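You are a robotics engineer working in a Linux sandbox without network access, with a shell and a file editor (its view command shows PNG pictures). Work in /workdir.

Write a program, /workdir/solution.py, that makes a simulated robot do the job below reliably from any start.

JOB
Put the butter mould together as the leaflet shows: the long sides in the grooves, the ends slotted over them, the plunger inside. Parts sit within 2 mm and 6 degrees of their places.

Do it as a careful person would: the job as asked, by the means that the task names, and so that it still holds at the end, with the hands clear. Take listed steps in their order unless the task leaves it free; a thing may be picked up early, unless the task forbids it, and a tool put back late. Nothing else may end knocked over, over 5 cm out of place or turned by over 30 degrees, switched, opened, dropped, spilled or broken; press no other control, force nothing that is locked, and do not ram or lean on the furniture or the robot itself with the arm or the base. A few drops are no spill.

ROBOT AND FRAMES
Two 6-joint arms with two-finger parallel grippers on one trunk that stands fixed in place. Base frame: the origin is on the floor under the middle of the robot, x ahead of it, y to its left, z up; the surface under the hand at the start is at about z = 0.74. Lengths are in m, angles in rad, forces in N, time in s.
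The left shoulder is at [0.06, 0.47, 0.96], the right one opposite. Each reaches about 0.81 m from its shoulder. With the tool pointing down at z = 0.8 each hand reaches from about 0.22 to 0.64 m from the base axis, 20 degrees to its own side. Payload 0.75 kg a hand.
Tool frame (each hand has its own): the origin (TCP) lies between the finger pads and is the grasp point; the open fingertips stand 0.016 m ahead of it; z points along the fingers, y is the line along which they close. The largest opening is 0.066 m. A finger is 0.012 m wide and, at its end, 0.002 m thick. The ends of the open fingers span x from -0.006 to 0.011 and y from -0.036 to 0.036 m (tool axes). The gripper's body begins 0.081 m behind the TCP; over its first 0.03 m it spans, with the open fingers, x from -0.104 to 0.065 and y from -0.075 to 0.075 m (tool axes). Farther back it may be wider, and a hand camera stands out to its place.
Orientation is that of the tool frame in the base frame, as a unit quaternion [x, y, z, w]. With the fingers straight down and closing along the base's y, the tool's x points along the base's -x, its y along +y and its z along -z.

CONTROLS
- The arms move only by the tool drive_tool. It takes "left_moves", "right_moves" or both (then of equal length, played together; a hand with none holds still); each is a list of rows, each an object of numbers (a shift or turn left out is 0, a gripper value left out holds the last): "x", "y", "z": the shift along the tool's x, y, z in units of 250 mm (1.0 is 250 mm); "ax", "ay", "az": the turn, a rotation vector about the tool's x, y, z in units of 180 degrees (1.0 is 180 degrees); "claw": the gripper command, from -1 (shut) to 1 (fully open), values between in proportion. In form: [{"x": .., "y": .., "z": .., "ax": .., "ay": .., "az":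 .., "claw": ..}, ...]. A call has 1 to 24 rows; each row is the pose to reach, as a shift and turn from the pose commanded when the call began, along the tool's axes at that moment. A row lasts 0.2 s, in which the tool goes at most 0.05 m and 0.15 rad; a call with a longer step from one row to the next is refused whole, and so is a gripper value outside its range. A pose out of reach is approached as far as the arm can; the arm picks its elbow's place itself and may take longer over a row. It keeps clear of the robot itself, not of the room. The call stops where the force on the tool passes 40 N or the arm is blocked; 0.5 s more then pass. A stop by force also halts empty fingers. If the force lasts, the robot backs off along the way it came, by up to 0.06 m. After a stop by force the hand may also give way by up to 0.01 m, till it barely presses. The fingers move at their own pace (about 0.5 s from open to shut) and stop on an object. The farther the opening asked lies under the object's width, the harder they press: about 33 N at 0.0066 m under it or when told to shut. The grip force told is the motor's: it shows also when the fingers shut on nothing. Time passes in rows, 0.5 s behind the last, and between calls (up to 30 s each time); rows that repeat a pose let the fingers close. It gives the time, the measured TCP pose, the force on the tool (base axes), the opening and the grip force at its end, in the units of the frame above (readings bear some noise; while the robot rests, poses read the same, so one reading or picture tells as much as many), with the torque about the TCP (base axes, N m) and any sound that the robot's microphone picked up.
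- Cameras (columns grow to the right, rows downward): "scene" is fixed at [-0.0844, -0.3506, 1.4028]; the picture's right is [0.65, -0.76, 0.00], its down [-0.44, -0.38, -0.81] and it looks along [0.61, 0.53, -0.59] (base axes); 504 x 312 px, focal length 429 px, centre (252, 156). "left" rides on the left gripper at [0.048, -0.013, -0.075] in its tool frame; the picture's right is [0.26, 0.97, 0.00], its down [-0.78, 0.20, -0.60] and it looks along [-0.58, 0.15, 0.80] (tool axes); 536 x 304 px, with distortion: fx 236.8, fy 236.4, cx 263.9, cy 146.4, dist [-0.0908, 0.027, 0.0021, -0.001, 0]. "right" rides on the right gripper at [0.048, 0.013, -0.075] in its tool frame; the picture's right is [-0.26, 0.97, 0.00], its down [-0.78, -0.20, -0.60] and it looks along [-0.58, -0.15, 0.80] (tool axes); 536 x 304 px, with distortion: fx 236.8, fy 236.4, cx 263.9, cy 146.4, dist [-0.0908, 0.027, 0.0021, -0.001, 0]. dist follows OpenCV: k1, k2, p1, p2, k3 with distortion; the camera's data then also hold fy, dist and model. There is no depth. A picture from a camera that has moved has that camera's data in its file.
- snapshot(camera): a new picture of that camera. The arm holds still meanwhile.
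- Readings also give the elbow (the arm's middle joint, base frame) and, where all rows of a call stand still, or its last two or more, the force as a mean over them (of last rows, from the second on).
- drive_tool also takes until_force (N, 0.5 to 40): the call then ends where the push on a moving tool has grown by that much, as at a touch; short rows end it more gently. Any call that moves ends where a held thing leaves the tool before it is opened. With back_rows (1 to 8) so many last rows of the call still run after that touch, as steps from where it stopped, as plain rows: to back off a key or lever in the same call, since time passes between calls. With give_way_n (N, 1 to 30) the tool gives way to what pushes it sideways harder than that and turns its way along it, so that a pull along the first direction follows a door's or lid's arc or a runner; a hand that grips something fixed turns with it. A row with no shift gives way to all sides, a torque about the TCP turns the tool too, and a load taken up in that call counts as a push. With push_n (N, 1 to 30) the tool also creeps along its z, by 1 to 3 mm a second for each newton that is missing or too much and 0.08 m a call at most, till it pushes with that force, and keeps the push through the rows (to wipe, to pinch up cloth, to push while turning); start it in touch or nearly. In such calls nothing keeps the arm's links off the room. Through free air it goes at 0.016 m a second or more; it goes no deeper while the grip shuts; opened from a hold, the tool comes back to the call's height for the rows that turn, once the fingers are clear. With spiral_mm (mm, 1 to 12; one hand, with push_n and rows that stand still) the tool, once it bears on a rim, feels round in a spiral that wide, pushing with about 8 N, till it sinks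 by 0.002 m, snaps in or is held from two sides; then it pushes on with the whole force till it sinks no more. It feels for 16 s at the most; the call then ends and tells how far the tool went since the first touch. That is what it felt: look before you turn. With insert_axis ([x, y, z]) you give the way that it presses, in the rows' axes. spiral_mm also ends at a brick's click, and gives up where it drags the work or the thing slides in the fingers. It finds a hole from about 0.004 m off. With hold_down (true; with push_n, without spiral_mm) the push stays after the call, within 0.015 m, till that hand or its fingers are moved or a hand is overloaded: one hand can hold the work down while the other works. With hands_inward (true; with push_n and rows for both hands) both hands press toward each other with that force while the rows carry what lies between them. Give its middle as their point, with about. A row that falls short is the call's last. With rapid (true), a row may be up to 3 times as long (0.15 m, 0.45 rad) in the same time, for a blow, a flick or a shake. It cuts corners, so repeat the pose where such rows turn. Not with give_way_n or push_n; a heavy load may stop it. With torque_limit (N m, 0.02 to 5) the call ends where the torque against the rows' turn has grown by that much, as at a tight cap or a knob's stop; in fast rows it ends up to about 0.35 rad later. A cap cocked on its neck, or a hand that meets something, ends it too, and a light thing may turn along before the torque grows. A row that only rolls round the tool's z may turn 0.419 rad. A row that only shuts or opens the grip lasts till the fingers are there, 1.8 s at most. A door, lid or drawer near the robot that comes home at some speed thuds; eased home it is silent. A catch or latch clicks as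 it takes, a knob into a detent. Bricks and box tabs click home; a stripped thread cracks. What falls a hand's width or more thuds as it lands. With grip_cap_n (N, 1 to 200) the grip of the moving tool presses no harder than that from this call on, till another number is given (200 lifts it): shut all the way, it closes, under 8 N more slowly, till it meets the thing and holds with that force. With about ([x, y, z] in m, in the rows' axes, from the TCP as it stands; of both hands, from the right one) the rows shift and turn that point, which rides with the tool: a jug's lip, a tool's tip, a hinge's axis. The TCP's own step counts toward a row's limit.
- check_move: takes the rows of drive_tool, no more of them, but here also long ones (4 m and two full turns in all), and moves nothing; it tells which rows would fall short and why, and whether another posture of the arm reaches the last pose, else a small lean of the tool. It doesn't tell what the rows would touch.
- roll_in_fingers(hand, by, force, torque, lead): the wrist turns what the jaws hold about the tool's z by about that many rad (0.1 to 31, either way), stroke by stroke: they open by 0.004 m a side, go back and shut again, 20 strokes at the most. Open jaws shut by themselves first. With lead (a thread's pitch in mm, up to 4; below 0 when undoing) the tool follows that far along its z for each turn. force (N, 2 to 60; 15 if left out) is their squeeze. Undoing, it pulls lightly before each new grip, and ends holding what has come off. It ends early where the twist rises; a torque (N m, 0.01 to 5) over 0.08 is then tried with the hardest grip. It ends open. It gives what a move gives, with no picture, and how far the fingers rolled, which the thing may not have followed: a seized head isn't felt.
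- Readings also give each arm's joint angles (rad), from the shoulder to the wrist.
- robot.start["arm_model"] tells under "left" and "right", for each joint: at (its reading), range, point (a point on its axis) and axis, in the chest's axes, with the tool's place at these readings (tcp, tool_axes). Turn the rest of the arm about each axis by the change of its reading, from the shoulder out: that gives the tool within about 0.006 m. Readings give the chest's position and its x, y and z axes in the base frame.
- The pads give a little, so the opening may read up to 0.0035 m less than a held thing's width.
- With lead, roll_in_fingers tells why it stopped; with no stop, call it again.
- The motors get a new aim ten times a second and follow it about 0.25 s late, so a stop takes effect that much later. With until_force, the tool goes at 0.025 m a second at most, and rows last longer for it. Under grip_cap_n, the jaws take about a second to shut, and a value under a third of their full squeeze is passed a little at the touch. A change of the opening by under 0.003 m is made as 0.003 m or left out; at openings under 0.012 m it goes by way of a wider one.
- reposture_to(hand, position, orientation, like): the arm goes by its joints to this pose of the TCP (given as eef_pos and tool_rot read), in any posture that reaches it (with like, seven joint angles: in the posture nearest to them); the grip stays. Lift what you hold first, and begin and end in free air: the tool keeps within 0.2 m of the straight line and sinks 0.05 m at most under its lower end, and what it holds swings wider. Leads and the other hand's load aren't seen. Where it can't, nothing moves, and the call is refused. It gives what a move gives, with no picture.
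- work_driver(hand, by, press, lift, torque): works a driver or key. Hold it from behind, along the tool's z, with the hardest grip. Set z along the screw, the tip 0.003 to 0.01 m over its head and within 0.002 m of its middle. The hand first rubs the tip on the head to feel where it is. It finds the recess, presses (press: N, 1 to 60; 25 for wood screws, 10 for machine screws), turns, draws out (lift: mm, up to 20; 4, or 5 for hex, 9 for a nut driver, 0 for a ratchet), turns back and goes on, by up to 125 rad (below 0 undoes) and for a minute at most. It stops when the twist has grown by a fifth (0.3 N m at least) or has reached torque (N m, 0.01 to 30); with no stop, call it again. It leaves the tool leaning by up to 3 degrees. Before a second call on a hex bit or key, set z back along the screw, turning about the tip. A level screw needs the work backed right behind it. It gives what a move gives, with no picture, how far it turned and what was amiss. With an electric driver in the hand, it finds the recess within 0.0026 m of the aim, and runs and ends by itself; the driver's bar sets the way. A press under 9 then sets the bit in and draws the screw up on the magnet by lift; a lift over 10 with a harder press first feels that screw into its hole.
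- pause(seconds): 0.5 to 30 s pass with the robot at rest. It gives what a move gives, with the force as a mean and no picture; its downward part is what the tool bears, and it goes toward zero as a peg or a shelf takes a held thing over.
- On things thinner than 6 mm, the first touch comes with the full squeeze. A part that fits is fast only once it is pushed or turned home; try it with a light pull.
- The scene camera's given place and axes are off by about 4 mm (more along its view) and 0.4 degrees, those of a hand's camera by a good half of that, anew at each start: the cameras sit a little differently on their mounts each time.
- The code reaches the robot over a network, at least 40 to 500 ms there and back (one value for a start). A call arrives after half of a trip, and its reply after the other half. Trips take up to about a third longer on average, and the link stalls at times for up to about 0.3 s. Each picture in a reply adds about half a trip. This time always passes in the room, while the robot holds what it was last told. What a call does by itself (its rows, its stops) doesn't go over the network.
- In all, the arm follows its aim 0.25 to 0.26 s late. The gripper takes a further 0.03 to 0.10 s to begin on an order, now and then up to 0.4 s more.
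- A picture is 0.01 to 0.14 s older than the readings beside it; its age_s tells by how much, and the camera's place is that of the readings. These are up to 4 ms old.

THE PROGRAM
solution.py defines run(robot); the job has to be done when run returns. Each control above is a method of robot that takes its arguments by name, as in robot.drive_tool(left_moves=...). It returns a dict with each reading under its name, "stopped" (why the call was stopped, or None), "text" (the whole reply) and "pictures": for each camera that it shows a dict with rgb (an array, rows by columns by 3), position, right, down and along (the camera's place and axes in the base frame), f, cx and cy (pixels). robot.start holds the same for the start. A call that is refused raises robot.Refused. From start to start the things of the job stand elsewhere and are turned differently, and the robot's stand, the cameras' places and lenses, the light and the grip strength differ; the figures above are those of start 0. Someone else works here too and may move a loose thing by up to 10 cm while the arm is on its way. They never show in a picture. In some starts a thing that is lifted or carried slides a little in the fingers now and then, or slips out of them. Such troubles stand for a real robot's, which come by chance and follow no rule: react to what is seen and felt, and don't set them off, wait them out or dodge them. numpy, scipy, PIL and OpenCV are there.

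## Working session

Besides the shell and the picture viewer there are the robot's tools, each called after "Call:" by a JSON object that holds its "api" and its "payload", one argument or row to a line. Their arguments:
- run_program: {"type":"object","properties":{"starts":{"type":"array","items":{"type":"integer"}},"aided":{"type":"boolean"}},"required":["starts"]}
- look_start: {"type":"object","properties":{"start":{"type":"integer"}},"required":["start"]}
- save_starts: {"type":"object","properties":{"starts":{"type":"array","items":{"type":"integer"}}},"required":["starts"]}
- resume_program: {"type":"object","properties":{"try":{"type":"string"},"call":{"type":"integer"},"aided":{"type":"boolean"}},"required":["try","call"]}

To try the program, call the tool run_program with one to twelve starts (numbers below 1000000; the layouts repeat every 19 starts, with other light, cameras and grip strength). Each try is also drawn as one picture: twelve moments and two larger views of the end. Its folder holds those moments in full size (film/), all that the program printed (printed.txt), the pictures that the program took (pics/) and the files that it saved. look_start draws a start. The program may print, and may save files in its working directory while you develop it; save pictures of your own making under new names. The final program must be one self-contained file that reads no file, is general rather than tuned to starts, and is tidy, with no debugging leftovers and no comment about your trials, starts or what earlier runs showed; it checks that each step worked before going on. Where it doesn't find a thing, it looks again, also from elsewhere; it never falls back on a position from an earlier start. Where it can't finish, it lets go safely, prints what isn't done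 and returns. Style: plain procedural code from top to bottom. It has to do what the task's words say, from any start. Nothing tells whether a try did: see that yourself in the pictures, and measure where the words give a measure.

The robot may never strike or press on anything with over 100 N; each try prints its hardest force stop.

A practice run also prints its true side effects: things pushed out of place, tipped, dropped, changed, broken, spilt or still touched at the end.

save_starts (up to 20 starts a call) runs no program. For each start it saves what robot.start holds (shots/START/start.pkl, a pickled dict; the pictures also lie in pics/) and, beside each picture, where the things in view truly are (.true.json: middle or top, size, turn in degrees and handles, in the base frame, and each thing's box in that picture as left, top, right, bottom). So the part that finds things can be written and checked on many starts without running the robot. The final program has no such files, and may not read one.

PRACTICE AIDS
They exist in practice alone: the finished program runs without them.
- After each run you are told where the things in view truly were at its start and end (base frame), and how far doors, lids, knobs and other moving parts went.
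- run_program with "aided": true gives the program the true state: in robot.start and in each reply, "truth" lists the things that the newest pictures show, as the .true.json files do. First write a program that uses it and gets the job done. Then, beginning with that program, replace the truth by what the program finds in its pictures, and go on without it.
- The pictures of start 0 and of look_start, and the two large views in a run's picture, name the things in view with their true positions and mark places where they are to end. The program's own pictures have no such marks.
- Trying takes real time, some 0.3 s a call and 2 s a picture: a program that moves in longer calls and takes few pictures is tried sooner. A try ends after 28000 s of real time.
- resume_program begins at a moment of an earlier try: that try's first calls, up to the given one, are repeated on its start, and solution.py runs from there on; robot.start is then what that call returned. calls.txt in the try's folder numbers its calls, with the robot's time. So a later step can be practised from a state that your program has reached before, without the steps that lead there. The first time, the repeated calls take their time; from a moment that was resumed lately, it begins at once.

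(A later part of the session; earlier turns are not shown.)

```bash
cd /workdir; wc -l src/*.py dev/final_056.py; cat dev/build.sh
```

```text
   217 src/p1.py
   342 src/p2.py
   603 src/p3.py
   391 src/p4.py
   468 src/p5.py
  1991 dev/final_056.py
  4012 total
#!/bin/sh
# build.sh [final | testfile [file after the hooks]]
cd /workdir
if [ "$1" = final ]; then cat src/p1.py src/p2.py src/p3.py src/p4.py src/p5.py | grep -v '^ *say(' > solution.py
else cat src/p1.py src/p2.py src/p3.py src/p4.py src/p5.py $1 dev/dbg.py $2 > solution.py; fi
python -c "compile(open('solution.py').read(),'s','exec')" && wc -l solution.py
```

```bash
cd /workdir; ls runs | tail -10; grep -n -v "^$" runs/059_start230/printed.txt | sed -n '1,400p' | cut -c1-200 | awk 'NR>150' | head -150
```

```text
058_start232
058_start233
058_start234
058_start235
059_start217
059_start224
059_start227
059_start230
059_start243
059_start262
```

```bash
cd /workdir && cat src/p5.py
```

```text
# ---------------------------------------------------------------- putting the mould together

PLACES = {"long": [shift(0, side * GROOVE_Y, BASE_TOP - GROOVE_DEPTH) for side in (1, -1)],
          "end": [shift(side * NOTCH_X, 0, BASE_TOP) @ ACROSS for side in (1, -1)],
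          "plunger": [shift(z=BASE_TOP)]}
# How far above its place a part meets what it goes into, and below which height it is caught in there.
MOUTHS = {"long": GROOVE_DEPTH, "end": 53 * MM, "plunger": 53 * MM}
CAUGHT = {"long": 5 * MM, "end": 48 * MM, "plunger": 45 * MM}
# Between which heights an end's notches and the long sides' notches run into each other.
ENGAGING = (22 * MM, 29.5 * MM)
# How far a part may be out of line before it is lowered: along it, across it, and turned.
ALLOWED = {"long": np.array([0.6 * MM, 0.35 * MM, 0.25 * DEG]), "end": np.array([0.6 * MM, 0.5 * MM, 0.4 * DEG]),
           "plunger": np.array([0.4 * MM, 0.6 * MM, 0.4 * DEG])}
# Between which heights a part is measured again on its way down: an end just before its notches engage.
LOOK_AGAIN = {"long": (0, 0), "end": (29 * MM, 37 * MM), "plunger": (6 * MM, 13 * MM)}
APPROACH = [((60 * MM, 70 * MM, travel), (50 * MM, 20 * MM, settle)),
            ((130 * MM, 50 * MM, travel), (40 * MM, 22 * MM, settle))]
# The aim for one attempt after the other: along the part, outward from the shoulder, and across it. A long side
# that rests on its groove's far end tips and so shows it; one that doesn't tip is aimed farther out.
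AROUND = MM * np.array([(0, 0), (0, 1), (0, -1), (1, 0), (-1, 0), (0, 2), (0, -2), (0, 0)])
AIMS = {"long": MM * np.array([(0.9, 0), (1.4, 0.4), (1.4, -0.4), (2.3, 0), (0.3, 0.5), (0.3, -0.5), (2.3, 0.6),
                               (2.3, -0.6)]),
        "end": 1.5 * AROUND, "plunger": 0.5 * AROUND}
# From which sides the mould is inspected, at first and on a second look; the first two views that show it count.
SWINGS = ((-85, 85, -45, 45), (-45, 45, -20, 20))
# How much farther ahead than they are an inspection sees the parts.
INSPECTION_BIAS = 0.35 * MM
# A spot on the table that both hands reach.
RELAY = np.array([0.3, -0.05])


def base_suits(cell, pose, spare):
    """Whether the left hand reaches all the places straight down, with the base at this pose, and there is room
    to pass on the ends that are still on their block."""
    left, away = cell["arms"]["left"], (pose[:3, 3] - SHOULDER["left"])[:2]
    if things_on(cell, "end rack") and norm(pose[:2, 3] - RELAY) < 0.19 + spare:
        return False
    pose = shift(*spare * away / norm(away)) @ pose
    return all(reaches(left, facing(left, pose @ place) @ GRIPS[kind] @ POINT_DOWN, MOUTHS[kind] + 45 * MM)
               for kind in PLACES for place in PLACES[kind])


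def bring_base(cell):
    """Draws the base toward the left arm, till it suits."""
    left = cell["arms"]["left"]
    free_hands(cell)
    drag(cell, left, "base", lambda pose: base_suits(cell, pose, 20 * MM), 0.25, 0)
    look_at(cell, left, "base")


def misplacement(place, pose):
    """The shift and turn of a part from its place; both ways round are alike."""
    pose = inv(place) @ pose
    return to_vector(pose if pose[0, 0] > 0 else pose @ HALF_TURN)


def standing_out(kind, off):
    """How far above its place the higher end of a part stands."""
    return off[2] + abs(off[4]) * {"long": LONG_LENGTH, "end": END_LENGTH, "plunger": 0}[kind] / 2


def fitted(cell, kind):
    return [name for name in things_on(cell, "base") if cell["things"][name]["kind"] == kind]


def place_of(cell, name):
    thing = cell["things"][name]
    return min(PLACES[thing["kind"]], key=lambda place: norm(place[:2, 3] - thing["pose"][:2, 3]))


def held_off_place(cell, name, place):
    return misplacement(pose_of(cell, "base") @ place, pose_of(cell, name))


def measure_work(cell, name, over_mould=True):
    """Measures the base and the part in the left hand in one picture. With the mould behind it, the plunger
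    shows too poorly for that."""
    arm, base = cell["arms"]["left"], pose_of(cell, "base")
    view = view_with(cell, arm, name)
    found = sight(cell, arm, view, "base")
    if name != "plunger" or not over_mould:
        check_hold(cell, arm, view, name, fresh=name == "plunger")
    if not found or apart(pose_of(cell, "base"), base)[0] > 15 * MM:
        raise RuntimeError("the base has moved")


def mouth_of(cell, name, place):
    """The place, moved to suit the parts already on the base, and turned the way the left hand gets at it."""
    def middle(kind):
        return np.mean([cell["things"][part]["pose"][:2, 3] for part in fitted(cell, kind)], axis=0)

    arm, kind = cell["arms"]["left"], cell["things"][name]["kind"]
    if kind != "long":
        place = shift(middle("long" if kind == "end" else "end")[0], middle("long")[1]) @ place
    tool = pose_of(cell, "base") @ place @ grip_on(cell, arm, name)
    return place if toward_shoulder(arm, tool) >= 0 else place @ HALF_TURN


def tool_over(cell, name, mouth, height):
    """Where the left tool has to be for its part to stand so high over the mouth."""
    rise = shift(z=MOUTHS[cell["things"][name]["kind"]] + height)
    return pose_of(cell, "base") @ mouth @ rise @ grip_on(cell, cell["arms"]["left"], name)


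def line_up(cell, name, mouth):
    """Brings the held part to rest just over its mouth, again and again till it is well in line."""
    kind = cell["things"][name]["kind"]

    def in_line(slack):
        off = held_off_place(cell, name, mouth)
        return (abs(off[[0, 1, 5]]) < slack * ALLOWED[kind]).all() and norm(off[3:5]) < slack * DEG

    for count in range(12):
        settle(cell["arms"]["left"], tool_over(cell, name, mouth, 2.5 * MM))
        if count == 0 or in_line(1.4 + 0.17 * count):
            measure_work(cell, name)
            say("HOVER", count, held_off_place(cell, name, mouth) / np.repeat([MM, DEG], 3))
            if in_line(1 + 0.12 * count):
                return


def pace(kind, height):
    """For a part at this height: how far it is lowered in one step, and how far it may trail or drift aside before
    it counts as held up. Bearing down on the engaging notches would push the long sides over."""
    if kind == "end" and ENGAGING[0] < height < ENGAGING[1]:
        return 2 * MM, 3 * MM, 2.5 * MM
    return 4 * MM, 7 * MM if height < CAUGHT[kind] else 3.5 * MM, 5 * MM


def lower_in(cell, name, mouth):
    """Lowers the held part in short steps, steering it, till it is held up."""
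    arm, kind = cell["arms"]["left"], cell["things"][name]["kind"]
    off, steered = held_off_place(cell, name, mouth), np.zeros(2)
    aim = off[2]
    while aim > -3 * MM:
        sink, most_lag, most_drift = pace(kind, off[2])
        if off[2] - aim > most_lag or norm(off[:2]) > most_drift:
            break
        if LOOK_AGAIN[kind][0] < off[2] < LOOK_AGAIN[kind][1]:
            measure_work(cell, name)
            off, lag = held_off_place(cell, name, mouth), off[2] - aim
            aim, sink = off[2] - lag, 1.3 * MM if abs(off[:2]).max() > 1.2 * MM else sink
            say("LOOK", off / np.repeat([MM, DEG], 3))
        steer = np.clip(steered - 0.5 * off[:2] * (abs(off[:2]) > 0.6 * MM), -2 * MM, 2 * MM) - steered
        step = (pose_of(cell, "base") @ mouth)[:3, :3] @ np.r_[steer, -sink]
        move(arm, shift(*step) @ true_tool(arm, "goal"), step=2.5 * MM)
        off, aim, steered = held_off_place(cell, name, mouth), aim - sink, steered + steer
        say("DOWN %.1f" % (aim / MM), off / np.repeat([MM, DEG], 3), steered / MM)
    loosen(cell, arm, "base", 2 * MM, 0.5 * DEG)
    relax(arm)
    measure_work(cell, name)
    say("END", held_off_place(cell, name, mouth) / np.repeat([MM, DEG], 3))


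def may_let_go(kind, off):
    """Whether the part is in. An end that is well in line slides home by itself once its notches engage."""
    if kind == "end" and ENGAGING[0] < off[2] < ENGAGING[1]:
        return abs(off[:2]).max() < 1.8 * MM
    return standing_out(kind, off) < {"long": 3, "end": 25, "plunger": 4}[kind] * MM and norm(off[:2]) < 4 * MM


def fit_in(cell, name, place):
    """Puts the part that the left hand holds into its place. If it is held up, the next attempt is aimed a little
    aside; for a long side that has tipped into its groove, toward the end that went in."""
    arm, kind, mouth = cell["arms"]["left"], cell["things"][name]["kind"], mouth_of(cell, name, place)
    aims = [shift(*aim) for aim in AIMS[kind] * -np.sign(grip_on(cell, arm, name)[0, 0])]
    park(cell["arms"]["right"])
    for attempt in range(len(aims)):
        if attempt == 0 or name == "plunger":
            for back, height, go in APPROACH[name == "plunger"]:
                tool = tool_over(cell, name, mouth, height)
                go(arm, shift(*back * tool[:2, 0]) @ tool)
                measure_work(cell, name, back < 0.1)
        if not sits_well(cell, name) or not reaches(arm, tool_over(cell, name, mouth, 25 * MM)):
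            put_down(cell, arm, name)
            raise RuntimeError(f"the {name} can't be put in with this grip")
        line_up(cell, name, mouth @ aims[0])
        lower_in(cell, name, mouth @ aims[0])
        off, pitch = held_off_place(cell, name, place), held_off_place(cell, name, mouth)[4]
        say("SEAT", name, "%.1f" % (standing_out(kind, off) / MM))
        if may_let_go(kind, off):
            put_on(cell, name, "base", pose_of(cell, "base") @ place @ shift(*off[:2]))
            if off[2] > 4 * MM:
                say("NOTE let slide", off / np.repeat([MM, DEG], 3))
                set_fingers(arm, THICK + 4 * MM)
            let_go(arm, WIDTHS[kind][0] + 20 * MM)
            return
        eased = tool_over(cell, name, mouth, off[2] - MOUTHS[kind] + 4 * MM)
        move(arm, eased, tool_over(cell, name, mouth, 20 * MM), step=4 * MM)
        measure_work(cell, name)
        if kind == "long" and abs(pitch) > 1.2 * DEG:
            mouth = mouth @ shift(np.sign(pitch) * MM)
        else:
            aims.pop(0)
    raise RuntimeError(f"the {name} didn't go in")


def view_mould(cell, swings, distance):
    """Two views of the mould, each with the base's pose in it, fitted by the base's own edges alone."""
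    arm, sights = cell["arms"]["left"], []
    spread = spread_of(MM, MM, 0.1 * MM, 0.05 * DEG, 0.05 * DEG, DEG)
    for swing in swings:
        view = view_from_above(cell, arm, pose_of(cell, "base")[:3, 3] + [0, 0, 0.04], distance, swing * DEG)
        if sight(cell, arm, view, "base"):
            base = inv(true_camera(arm)) @ pose_of(cell, "base")
            parts = parts_seen(cell, base)
            sights.append((view, fit_edges(view, base_shape([]), base, spread, parts, (4, 4, 3, 2.5))["pose"]))
        if len(sights) == 2:
            return sights
    return lose(cell, "base")


def parts_seen(cell, base, without=None):
    """The parts on the base as (shape, pose in the camera's frame)."""
    parts = [cell["things"][name] for name in things_on(cell, "base") if name != without]
    return [(SHAPES[part["kind"]], base @ part["pose"]) for part in parts]


def fit_fitted(cell, sights, name, pose):
    """Fits a part near this pose on the base to the views in turn, the plunger by its knob. Gives how well it
    agrees with them, and its pose."""
    kind, scores = cell["things"][name]["kind"], []
    spread = spread_of(1.5 * MM, 1.5 * MM, 3 * MM, np.array([1, 2, 1]) * (0.1 if kind == "plunger" else 1) * DEG)
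    for view, base in sights * 2:
        shape = knob_outline(view, base @ pose) if kind == "plunger" else SHAPES[kind]
        others = [(base_shape([]), base)] + parts_seen(cell, base, name)
        fit = fit_edges(view, shape, base @ pose, spread, others, (5, 4, 3, 2.5))
        pose, spread = inv(base) @ fit["pose"], fit["spread"] + spread_of([0.5 * MM] * 3, [0.05 * DEG] * 3)
        scores.append(fit["even"])
    return np.mean(scores[len(sights):]), pose


def gauge(cell, sights, name):
    """Notes how the part sits in its place or, if it is lost, in an empty one. Tells whether it was seen there.
    A board that stands out, and that pressing won't bring home, counts as fallen."""
    thing = cell["things"][name]
    kind, middle = thing["kind"], shift(*middle_of(SHAPES[thing["kind"]]))
    places = [place_of(cell, name)] if thing["on"] else [place for its, place in empty_places(cell) if its == kind]
    for rise, place in product(np.arange(0, MOUTHS[kind], 6 * MM), places):
        score, pose = fit_fitted(cell, sights, name, place @ shift(z=rise))
        off = misplacement(place @ middle, pose @ middle)
        say("VIEW", name, "rise %.0f" % (rise / MM), "%.2f" % score, off / np.repeat([MM, DEG], 3))
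        if score > 0.7 and norm(off[:2]) < 6 * MM:
            high = standing_out(kind, off) > 2.4 * MM
            say("INSPECT", name, off / np.repeat([MM, DEG], 3), "top %.1f" % (standing_out(kind, off) / MM), truth_on_base(cell, name, place))
            if high and (kind == "long" or (kind == "end" and (thing["pinches"] > 1 or off[2] > ENGAGING[0]))):
                say("NOTE high board", name)
                put_on(cell, name, None, pose_of(cell, "base") @ pose, astray=True)
            else:
                pose = shift(z=max(2 * MM - off[2], 0)) @ pose if high else place @ shift(*off[:2])
                put_on(cell, name, "base", pose_of(cell, "base") @ pose)
            return True
    return False


def inspect(cell):
    """Measures the parts on the base. Looks again at one that doesn't show, before it counts as lost."""
    names = things_on(cell, "base")
    for swings in SWINGS:
        if names:
            sights = view_mould(cell, swings, 0.21)
            names = [name for name in names if not gauge(cell, sights, name)]
    for name in names:
        say("NOTE unseen", name)
        forget(cell, name)


def off_place(cell, name):
    pose = inv(pose_of(cell, "base")) @ shift(x=-INSPECTION_BIAS) @ pose_of(cell, name)
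    return misplacement(place_of(cell, name), pose)[:3]


def needs_pinch(cell, name):
    """Whether an end stands out, or an end or the plunger is too far aside. The grooves centre the long sides."""
    thing, off = cell["things"][name], off_place(cell, name)
    aside = norm(off[:2]) > ((0.95 if name == "plunger" else 1.3) + 0.1 * thing["pinches"]) * MM
    return {"long": False, "end": off[2] > MM or (aside and abs(off[1]) > 0.6 * MM), "plunger": aside}[thing["kind"]]


def true_up(cell, name):
    """Pinches an end or the plunger's knob right at its place, which draws it there, and presses it down."""
    arm, thing, off = cell["arms"]["left"], cell["things"][name], off_place(cell, name)
    place, opening = place_of(cell, name), WIDTHS[thing["kind"]][0] + 14 * MM
    if name == "plunger":
        spot, top = place @ turn("z", np.arctan2(off[0], -off[1])), GRIPS[name]
    else:
        spot, top = place, shift(z=END_HEIGHT + off[2] + 4 * MM)
    grip = plan_grip(arm, pose_of(cell, "base") @ spot, top)
    if grip is None:
        raise RuntimeError(f"the {name} is out of reach")
    say("NOTE true up", name, off / MM)
    thing["pinches"] += 1
    close_in(cell, arm, "base", spot @ grip, opening, 0.3 * MM)
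    set_fingers(arm, 0)
    if off[2] > MM:
        move(arm, shift(z=-off[2] - 4 * MM) @ true_tool(arm, "goal"), step=1.5 * MM)
    thing["pose"] = place
    let_go(arm, opening)


def empty_places(cell):
    """The places still to be filled, in the leaflet's order."""
    return [(kind, place) for kind in PLACES for place in PLACES[kind]
            if not any(place_of(cell, name) is place for name in fitted(cell, kind))]


def next_part(cell, kind):
    """Of the loose parts of this kind, the one to take first: one in a hand, one that is off its block and can be
    gripped, the nearer one on the block, and last a fallen one that is hemmed in."""
    def rank(name):
        holder = cell["things"][name]["on"]
        if holder in cell["arms"]:
            return -1
        locate(cell, holder or name)
        if holder == kind + " rack":
            return min(norm(pose_of(cell, name)[:3, 3] - point) for point in SHOULDER.values())
        return 0 if best_hand(cell, name)[1] is not None else 2

    return min((name for name, thing in cell["things"].items() if thing["kind"] == kind and thing["on"] != "base"),
               key=rank)


def find_lost(cell):
    """Looks for the lost parts: in the mould's empty places, twice since one may hide another, then elsewhere.
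    The hand stays high, as one may stand on top of the mould."""
    free_hands(cell)
    sights = view_mould(cell, SWINGS[0], 0.27)
    for name in lost_parts(cell) * min(len(lost_parts(cell)), 2):
        if name in lost_parts(cell):
            gauge(cell, sights, name)
    for name in lost_parts(cell):
        locate(cell, name)


def in_the_way(cell):
    """What has to come off the base before the work can go on: fallen parts, parts that belong after a missing
    one, and a plunger that hasn't gone down."""
    order, gaps = list(PLACES), empty_places(cell)
    too_soon = [name for kind in order[order.index(gaps[0][0]) + 1:] for name in fitted(cell, kind)] if gaps else []
    stuck = [name for name in fitted(cell, "plunger") if off_place(cell, name)[2] > MM]
    return fallen_on_base(cell) + too_soon + stuck


def first_to_go(cell, names):
    """The topmost of these parts or, if that has fallen between the walls where no hand gets at it, a wall."""
    name = max(names, key=lambda name: heights(shape_of(cell, name), pose_of(cell, name)).max())
    middle = carry(inv(pose_of(cell, "base")) @ pose_of(cell, name), middle_of(shape_of(cell, name)))
    sunk = abs(middle[1]) < GROOVE_Y and middle[2] < LONG_HEIGHT and len(fitted(cell, "long")) == 2
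    if sunk and cell["things"][name]["astray"] and best_hand(cell, name)[1] is None:
        walls = fitted(cell, "end") or fitted(cell, "long")
        return next((wall for wall in walls if best_hand(cell, wall)[1] is not None), name)
    return name


def next_step(cell):
    """Mends what the inspection has found amiss, or else puts the next part in. Tells whether there was need."""
    gaps, parts, clutter = empty_places(cell), things_on(cell, "base"), in_the_way(cell)
    askew = [name for kind in PLACES for name in fitted(cell, kind) if needs_pinch(cell, name)]
    if clutter:
        say("NOTE take off", clutter)
        fetch(cell, first_to_go(cell, clutter))
        free_hands(cell)
    elif not gaps and not askew:
        return False
    elif not base_suits(cell, pose_of(cell, "base"), 0 if parts else 4 * MM):
        bring_base(cell)
    elif askew and not things_on(cell, "left"):
        true_up(cell, askew[0])
    else:
        kind, place = gaps[0]
        name = next_part(cell, kind)
        fetch(cell, name)
        fit_in(cell, name, place)
    return True


def assemble(cell):
    """Takes one step after the other, each followed by an inspection, till all the parts sit well."""
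    if not all(sits_well(cell, name) for name in things_on(cell, "left")):
        free_hands(cell)
    locate(cell, "base")
    if "plunger" not in things_on(cell, "left"):
        look_at(cell, cell["arms"]["left"], "base")
    for _ in range(30):
        if lost_parts(cell):
            find_lost(cell)
        if not things_on(cell, "left") and not fallen_on_base(cell):
            inspect(cell)
        if not lost_parts(cell) and not next_step(cell):
            return
    raise RuntimeError("the parts don't sit well yet")


def recover(cell):
    """Notes what the hands have lost, frees the empty ones, and lifts both clear."""
    reply = cell["robot"].pause(seconds=1)
    for arm in cell["arms"].values():
        take_readings(arm, reply)
        for name in things_on(cell, arm["hand"]):
            if not holds(arm):
                forget(cell, name)
    for arm in sorted(cell["arms"].values(), key=lambda arm: len(things_on(cell, arm["hand"]))):
        if things_on(cell, arm["hand"]) or true_tool(arm)[2, 3] > TRAVEL_Z + 30 * MM:
            relax(arm)
        else:
            let_go(arm, min(arm["opening"] + 8 * MM, WIDEST))
        move(arm, raised(true_tool(arm), TRAVEL_Z))
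        renew_aim(arm)


def start_afresh(cell):
    """Empties the hands and drops what is believed about fallen parts."""
    free_hands(cell)
    for name in things_on(cell, None):
        if cell["things"][name]["astray"]:
            forget(cell, name)


def persist(cell, step, attempts):
    """Does the step; after any trouble, recovers and tries again, afresh if the trouble is the same as before.
    Tells whether it got through."""
    troubles = []
    for _ in range(attempts):
        try:
            if troubles:
                recover(cell)
            if len(troubles) > 1 and troubles[-1] == troubles[-2]:
                start_afresh(cell)
            step(cell)
            return True
        except Exception as trouble:
            print("Trouble:", trouble)
            say("TROUBLE", trouble)
            troubles.append(str(trouble))
    return False


def first_look(cell):
    """Finds the things from afar, and makes sure of each from close by."""
    names = ["end rack", "long rack", "plunger", "base"]
    survey(cell, names)
    for name in names:
        pose = cell["things"][name]["pose"]
        if pose is not None and look_for(cell, nearest_arm(cell, pose[:3, 3]), name) is None:
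            forget(cell, name)
    for name in reversed(names):
        locate(cell, name)


def withdraw(cell):
    free_hands(cell)
    for arm in cell["arms"].values():
        park(arm)


def run(robot):
    cell = {"robot": robot, "things": make_things(), "arms": {hand: make_arm(robot, hand) for hand in SHOULDER}}
    persist(cell, first_look, 2)
    done = persist(cell, assemble, 16)
    persist(cell, withdraw, 3)
    if done:
        print("The mould is together.")
    elif empty_places(cell):
        print("Not done. Still to be put in:", ", ".join(kind for kind, _ in empty_places(cell)))
    else:
        print("Not done: the parts are in, but may be more than 2 mm from their places.")
```

```bash
cd /workdir && ls runs/059_start230 | head; wc -l runs/059_start230/printed.txt; ls runs/059_start230/* | head -30; cat dev/sum.py | head -40
```

```text
calls.txt
dbg.txt
film
film.png
log.pkl
pics
printed.txt
solution.py
state.pkl
6 runs/059_start230/printed.txt
runs/059_start230/calls.txt
runs/059_start230/dbg.txt
runs/059_start230/film.png
runs/059_start230/log.pkl
runs/059_start230/printed.txt
runs/059_start230/solution.py
runs/059_start230/state.pkl

runs/059_start230/film:
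00_0s.png
01_43s.png
02_69s.png
03_108s.png
04_154s.png
05_194s.png
06_315s.png
07_399s.png
08_553s.png
09_759s.png
10_845s.png
11_954s.png

runs/059_start230/pics:
000_left.json
000_left.png
000_right.json
000_right.png
000_scene.json
000_scene.png
006_scene.json
"sum.py runprefix : one block per try"
import sys,glob,re
for d in sorted(glob.glob('/workdir/runs/%s_start*'%sys.argv[1]),key=lambda d:int(d.split('start')[1])):
    L=open(d+'/dbg.txt').read().splitlines();out=[];last={}
    for l in L:
        w=l.split()
        if w[2]=='SEAT': out.append(w[3][0]+w[-1])
        if w[2] in('TROUBLE','STOP','NOTE'): out.append('<%s %s>'%(w[0],' '.join(w[3:])[:70]))
        if 'SLID' in l: out.append('s%s'%w[1])
        if w[2]=='INSPECT': m=re.findall(r'\[(.*?)\]',l); v=[float(x) for x in m[0].split()]; last[' '.join(l.split('INSPECT')[1].split('[')[0].split())]=v
    err=[l for l in open(d+'/printed.txt').read().splitlines() if 'Error' in l]
    print(d.split('/')[-1],L[-1].split()[0],' '.join(out),'|',' '.join('%s(%.1f,%.1f)'%(k[0],v[0],v[1]) for k,v in last.items()),err[-1:] or '')
```

```bash
cd /workdir && awk '{c=substr($1,2)+0} c>=330' runs/059_start230/dbg.txt | cut -c1-210 | grep -v DOWN | head -120
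```

```text
c331 p100 CHECKPOINT inspect
c334 p101 sight left base ok fits 1 m0.90 s297 z1.0 moved [0.2 0.2 0.0 | -0.00 0.00 -0.01]
c337 p102 sight left base ok fits 1 m0.93 s378 z1.1 moved [0.2 -0.1 -0.0 | 0.00 0.00 0.03]
c337 p102 VIEW long 1 rise 0 0.97 [ 0.23 -0.06 -0.04  0.09 -0.18 -0.04]
c337 p102 INSPECT long 1 [ 0.23 -0.06 -0.04  0.09 -0.18 -0.04] top 0.2 TRUE [0.4 0.3 0. ] tilt 0
c337 p102 VIEW long 2 rise 0 0.91 [-0.17 -0.52  0.05  0.26 -0.21 -0.11]
c337 p102 INSPECT long 2 [-0.17 -0.52  0.05  0.26 -0.21 -0.11] top 0.3 TRUE [-0.4 -0.3  0. ] tilt 0
c337 p102 VIEW end 1 rise 0 0.95 [-0.55 -0.14 -0.09 -0.08 -0.07  0.39]
c337 p102 INSPECT end 1 [-0.55 -0.14 -0.09 -0.08 -0.07  0.39] top -0.0 TRUE [-0.6 -1.2 -0.3] tilt 0
c337 p102 VIEW end 2 rise 0 0.96 [-0.63  0.08  0.27  0.72  0.14 -0.02]
c337 p102 INSPECT end 2 [-0.63  0.08  0.27  0.72  0.14 -0.02] top 0.4 TRUE [-0.5 -0.8  0.7] tilt 1
c337 p102 CHECKPOINT fetch plunger
c337 p102 CHECKPOINT take plunger
c339 p103 sight left plunger ok fits 1 m1.00 s67 z0.9 moved [0.2 2.2 -0.0 | -0.00 0.00 0.47]
c339 p103 GRIP plunger left [0.0 0.0 71.0 | 127.28 127.28 0.00] at [566.3 370.9 740.0 | 0.00 0.00 0.77]
c341 p104 sight left plunger ok fits 1 m0.96 s76 z0.8 moved [-1.3 -0.2 -0.0 | 0.00 -0.00 -0.12]
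c343 p105 sight left plunger ok fits 1 m0.99 s124 z0.8 moved [-0.1 -0.5 0.0 | 0.01 -0.00 0.12]
c346 p106 part plunger ok e0.96 s113 moved [-0.0 0.6 1.9 | 0.70 -0.05 0.13] true-est [4. 1. 2.] tilt 1
c346 p106 CHECKPOINT fit_in plunger
c349 p107 sight left base ok fits 1 m0.97 s60 z0.3 moved [-1.3 -0.3 -0.0 | 0.00 0.00 -0.18]
c349 p107 part plunger SLID(0.40/58) e0.96 s69 moved [0.3 -4.9 3.2 | -4.00 -0.17 -0.54] true-est [ 6. -1.  4.] tilt 5
c351 p108 sight left base ok fits 1 m0.98 s104 z0.9 moved [1.6 -0.3 0.0 | 0.00 0.01 0.10]
c353 p109 sight left base ok fits 1 m0.98 s186 z0.8 moved [-0.5 0.3 -0.0 | -0.00 -0.00 0.04]
c353 p109 HOVER 0 [-0.96  0.01 54.85 -0.12 -0.12 -0.41]
c358 p110 sight left base ok fits 1 m0.99 s188 z0.6 moved [-0.2 0.1 -0.0 | -0.00 -0.00 0.00]
c358 p110 HOVER 4 [-0.42 -0.35 55.47  0.03  0.27  0.03]
c365 p111 sight left base ok fits 5 m0.79 s162 z0.9 moved [0.7 -1.2 -0.0 | 0.00 0.00 -0.08]
c365 p111 END [-0.49 -3.19 43.02 -0.34  0.56 -0.01]
c365 p111 SEAT plunger 43.0
c367 p112 sight left base ok fits 5 m0.76 s152 z1.0 moved [-0.1 -0.5 -0.0 | 0.00 0.00 -0.00]
c369 p113 sight left base ok fits 2 m0.84 s58 z0.9 moved [-0.1 -0.4 -0.0 | -0.00 0.00 0.00]
c369 p113 part plunger SLID(0.38/21) e0.99 s116 moved [-8.3 1.3 4.6 | 0.49 5.86 1.70] true-est [ 6. -5.  6.] tilt 7
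c371 p114 sight left base ok fits 1 m0.89 s85 z1.5 moved [-0.1 0.0 -0.0 | 0.01 0.00 0.00]
c373 p115 sight left base ok fits 2 m0.83 s160 z0.9 moved [0.1 -0.2 -0.0 | -0.00 0.00 0.03]
c373 p115 HOVER 0 [-0.07 -1.24 55.32  0.06  0.13 -0.11]
c376 p116 sight left base ok fits 5 m0.64 s118 z0.8 moved [0.2 -0.0 0.0 | 0.00 0.00 0.00]
c376 p116 HOVER 2 [ 0.15  0.09 55.45 -0.17  0.   -0.21]
c386 p117 sight left base ok fits 5 m0.60 s154 z1.6 moved [-0.7 4.5 0.0 | -0.00 0.00 0.02]
c386 p117 END [-3.83 12.06 27.15  0.68  1.11 -0.76]
c386 p117 SEAT plunger 27.2
c388 p118 sight left base ok fits 3 m0.87 s166 z3.1 moved [-6.9 -1.0 -0.0 | -0.00 -0.01 -0.61]
c390 p119 sight left base FAILED fits 5 m0.38 s17 z0.9 moved [0.0 0.0 0.0 | 0.00 0.00 -0.00]
c390 p119 part plunger ok e0.02 s4 moved [1.8 -0.2 -0.3 | -0.13 -0.70 1.12] true-est [12.  9. 18.] tilt 24
c390 p119 part plunger ok e0.02 s4 moved [1.8 -0.2 -0.3 | -0.13 -0.70 1.12] true-est [12.  9. 18.] tilt 24
c390 p119 TROUBLE the base has moved
c390 p119 CHECKPOINT recover
c397 p119 CHECKPOINT fetch plunger
c397 p119 CHECKPOINT fit_in plunger
c399 p120 sight left base FAILED fits 5 m0.39 s18 z0.8 moved [0.0 0.0 0.0 | 0.00 0.00 -0.00]
c399 p120 part plunger ok e0.01 s2 moved [2.0 -0.4 -0.3 | -0.19 -0.72 0.44] true-est [11.  9. 19.] tilt 24
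c399 p120 part plunger ok e0.01 s2 moved [2.0 -0.4 -0.3 | -0.19 -0.72 0.44] true-est [11.  9. 19.] tilt 24
c399 p120 TROUBLE the base has moved
c399 p120 CHECKPOINT recover
c408 p121 part plunger ok e0.03 s4 moved [0.2 -0.0 -0.0 | -0.01 -0.12 0.05] true-est [ 12. -10.  17.] tilt 24
c408 p121 part plunger ok e0.03 s4 moved [0.2 -0.0 -0.0 | -0.01 -0.12 0.05] true-est [ 12. -10.  17.] tilt 24
c415 p122 sight left base ok fits 1 m0.91 s336 z2.6 moved [0.8 1.4 0.0 | -0.01 -0.01 0.08]
c415 p122 CHECKPOINT inspect
c417 p123 sight left base ok fits 1 m0.97 s315 z1.9 moved [0.3 -0.1 -0.0 | -0.00 -0.01 0.04]
c420 p124 sight left base ok fits 1 m0.90 s343 z1.4 moved [0.0 -0.0 -0.0 | -0.00 -0.01 -0.01]
c420 p124 VIEW long 1 rise 0 0.94 [ 0.    0.43 -0.11  0.47  0.35  0.02]
c420 p124 INSPECT long 1 [ 0.    0.43 -0.11  0.47  0.35  0.02] top 0.4 TRUE [-0.4 -0.2  0. ] tilt 0
c420 p124 VIEW long 2 rise 0 0.97 [-0.1  -0.28  0.15  0.35  0.28 -0.04]
c420 p124 INSPECT long 2 [-0.1  -0.28  0.15  0.35  0.28 -0.04] top 0.5 TRUE [-0.4 -0.3  0. ] tilt 0
c420 p124 VIEW end 1 rise 0 0.96 [ 0.44 -0.33  0.7  -1.04 -0.16  0.09]
c420 p124 INSPECT end 1 [ 0.44 -0.33  0.7  -1.04 -0.16  0.09] top 0.9 TRUE [ 1.1 -0.1  0.7] tilt 2
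c420 p124 VIEW end 2 rise 0 0.95 [ 0.55  0.43 -0.08  0.32  0.23 -0.12]
c420 p124 INSPECT end 2 [ 0.55  0.43 -0.08  0.32  0.23 -0.12] top 0.1 TRUE [ 0.6  1.2 -0.3] tilt 0
c420 p124 CHECKPOINT fetch plunger
c420 p124 CHECKPOINT take plunger
c422 p125 sight left plunger ok fits 2 m1.00 s88 z3.3 moved [3.4 -23.6 -0.0 | 0.00 -0.00 -2.16]
c424 p126 sight left plunger ok fits 1 m0.98 s37 z1.1 moved [0.9 -0.5 0.0 | -0.00 0.00 -0.07]
c424 p126 GRIP plunger left [0.0 0.0 71.0 | 127.28 127.28 0.00] at [397.9 59.5 740.0 | 0.00 0.00 38.05]
c426 p127 sight left plunger ok fits 1 m0.99 s77 z0.5 moved [-0.4 0.3 -0.0 | -0.00 -0.00 -0.10]
c428 p128 sight left plunger ok fits 1 m0.97 s116 z0.6 moved [-0.1 -0.3 0.0 | 0.00 -0.00 0.06]
c431 p129 part plunger ok e0.93 s100 moved [-0.2 -1.5 1.1 | -0.47 0.03 0.05] true-est [ 5. -2.  1.] tilt 0
c431 p129 CHECKPOINT fit_in plunger
c433 p130 sight left base ok fits 1 m0.91 s65 z0.6 moved [1.5 -2.0 -0.0 | 0.00 -0.00 0.09]
c433 p130 part plunger SLID(0.42/70) e0.99 s115 moved [-5.2 0.1 1.9 | -0.06 6.16 -0.09] true-est [ 7. -3.  2.] tilt 5
c435 p131 sight left base ok fits 1 m0.93 s132 z0.9 moved [-1.4 0.2 0.0 | 0.00 -0.01 0.01]
c437 p132 sight left base ok fits 1 m0.94 s148 z1.1 moved [-0.8 0.1 0.0 | -0.00 -0.00 0.06]
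c437 p132 HOVER 0 [ 1.    0.56 56.54 -0.16 -0.24  0.02]
c439 p133 sight left base ok fits 1 m0.92 s150 z0.7 moved [-0.3 0.1 0.0 | -0.00 -0.00 0.01]
c439 p133 HOVER 1 [-0.49 -0.15 54.14  0.14 -0.11  0.16]
c441 p134 sight left base ok fits 1 m0.94 s161 z0.5 moved [-0.1 0.0 0.0 | -0.00 -0.00 0.00]
c441 p134 HOVER 2 [-0.09 -0.23 54.56  0.12 -0.1  -0.14]
c453 p135 sight left base ok fits 1 m0.90 s180 z1.2 moved [0.4 -0.4 -0.0 | 0.00 -0.00 -0.04]
c453 p135 LOOK [ 0.94  0.07 10.99  0.24 -0.   -0.12]
c455 p136 sight left base ok fits 1 m0.91 s183 z0.9 moved [0.2 -0.1 -0.0 | 0.00 -0.00 -0.01]
c455 p136 LOOK [ 0.95  0.05  7.22  0.3   0.01 -0.11]
c460 p137 sight left base ok fits 1 m0.87 s178 z0.2 moved [-0.1 0.1 0.0 | 0.00 0.00 0.03]
c460 p137 END [ 0.05  0.02 -0.52  0.38  0.01 -0.09]
c460 p137 SEAT plunger -0.5
c463 p137 CHECKPOINT inspect
c466 p138 sight left base ok fits 1 m0.90 s284 z2.9 moved [0.4 1.6 0.0 | -0.02 -0.01 -0.07]
c469 p139 sight left base ok fits 1 m0.91 s351 z2.4 moved [0.3 -1.1 -0.0 | 0.01 -0.00 0.08]
c469 p139 VIEW plunger rise 0 0.98 [ 1.15 -0.84  1.02  0.    0.03  0.  ]
c469 p139 INSPECT plunger [ 1.15 -0.84  1.02  0.    0.03  0.  ] top 1.0 TRUE [ 0.5 -0.8  0. ] tilt 0
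c469 p139 VIEW long 1 rise 0 0.97 [-0.25  0.21 -0.22 -0.14  0.1  -0.15]
c469 p139 INSPECT long 1 [-0.25  0.21 -0.22 -0.14  0.1  -0.15] top -0.1 TRUE [-0.4 -0.2  0. ] tilt 0
c469 p139 VIEW long 2 rise 0 0.91 [-0.25  0.06  0.03  0.32  0.04 -0.22]
c469 p139 INSPECT long 2 [-0.25  0.06  0.03  0.32  0.04 -0.22] top 0.1 TRUE [-0.4 -0.3  0. ] tilt 0
c469 p139 VIEW end 1 rise 0 0.90 [ 0.22  0.4  -0.04  0.71 -0.36 -0.33]
c469 p139 INSPECT end 1 [ 0.22  0.4  -0.04  0.71 -0.36 -0.33] top 0.3 TRUE [-0.3  0.2  0.7] tilt 1
c469 p139 VIEW end 2 rise 0 0.93 [-0.46 -0.18 -0.4   0.43 -0.83  0.02]
c469 p139 INSPECT end 2 [-0.46 -0.18 -0.4   0.43 -0.83  0.02] top 0.4 TRUE [-0.5 -0.8  0.7] tilt 0
c469 p139 NOTE true up plunger [ 0.85 -1.02 -0.  ]
c471 p140 sight left base ok fits 1 m0.96 s302 z1.5 moved [0.3 0.2 0.0 | -0.01 0.00 -0.01]
c473 p141 sight left base ok fits 1 m0.90 s277 z1.0 moved [0.2 -0.1 -0.0 | 0.00 -0.00 -0.00]
c475 p142 sight left base ok fits 1 m0.90 s283 z0.7 moved [0.0 0.0 -0.0 | 0.00 0.00 0.00]
c477 p143 sight left base ok fits 1 m0.91 s280 z0.2 moved [0.0 0.0 -0.0 | -0.00 0.00 -0.00]
c481 p143 CHECKPOINT inspect
c483 p144 sight left base ok fits 1 m0.94 s298 z1.6 moved [0.3 0.2 0.0 | -0.00 -0.00 -0.01]
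c486 p145 sight left base ok fits 1 m0.94 s364 z1.0 moved [0.0 -0.2 -0.0 | 0.00 -0.00 -0.00]
c486 p145 VIEW plunger rise 0 0.96 [ 0.67 -0.66  1.28  0.    0.02  0.  ]
c486 p145 INSPECT plunger [ 0.67 -0.66  1.28  0.    0.02  0.  ] top 1.3 TRUE [-0.  0.  0.] tilt 0
c486 p145 VIEW long 1 rise 0 0.97 [-0.32  0.04  0.3  -0.    0.12 -0.08]
c486 p145 INSPECT long 1 [-0.32  0.04  0.3  -0.    0.12 -0.08] top 0.5 TRUE [-1.   0.7  0. ] tilt 0
c486 p145 VIEW long 2 rise 0 0.95 [-0.33 -0.18  0.53  0.08  0.18 -0.03]
c486 p145 INSPECT long 2 [-0.33 -0.18  0.53  0.08  0.18 -0.03] top 0.8 TRUE [-1.   0.5  0. ] tilt 0
c486 p145 VIEW end 1 rise 0 0.96 [ 0.03  0.46  0.68  0.59 -0.14 -0.05]
```

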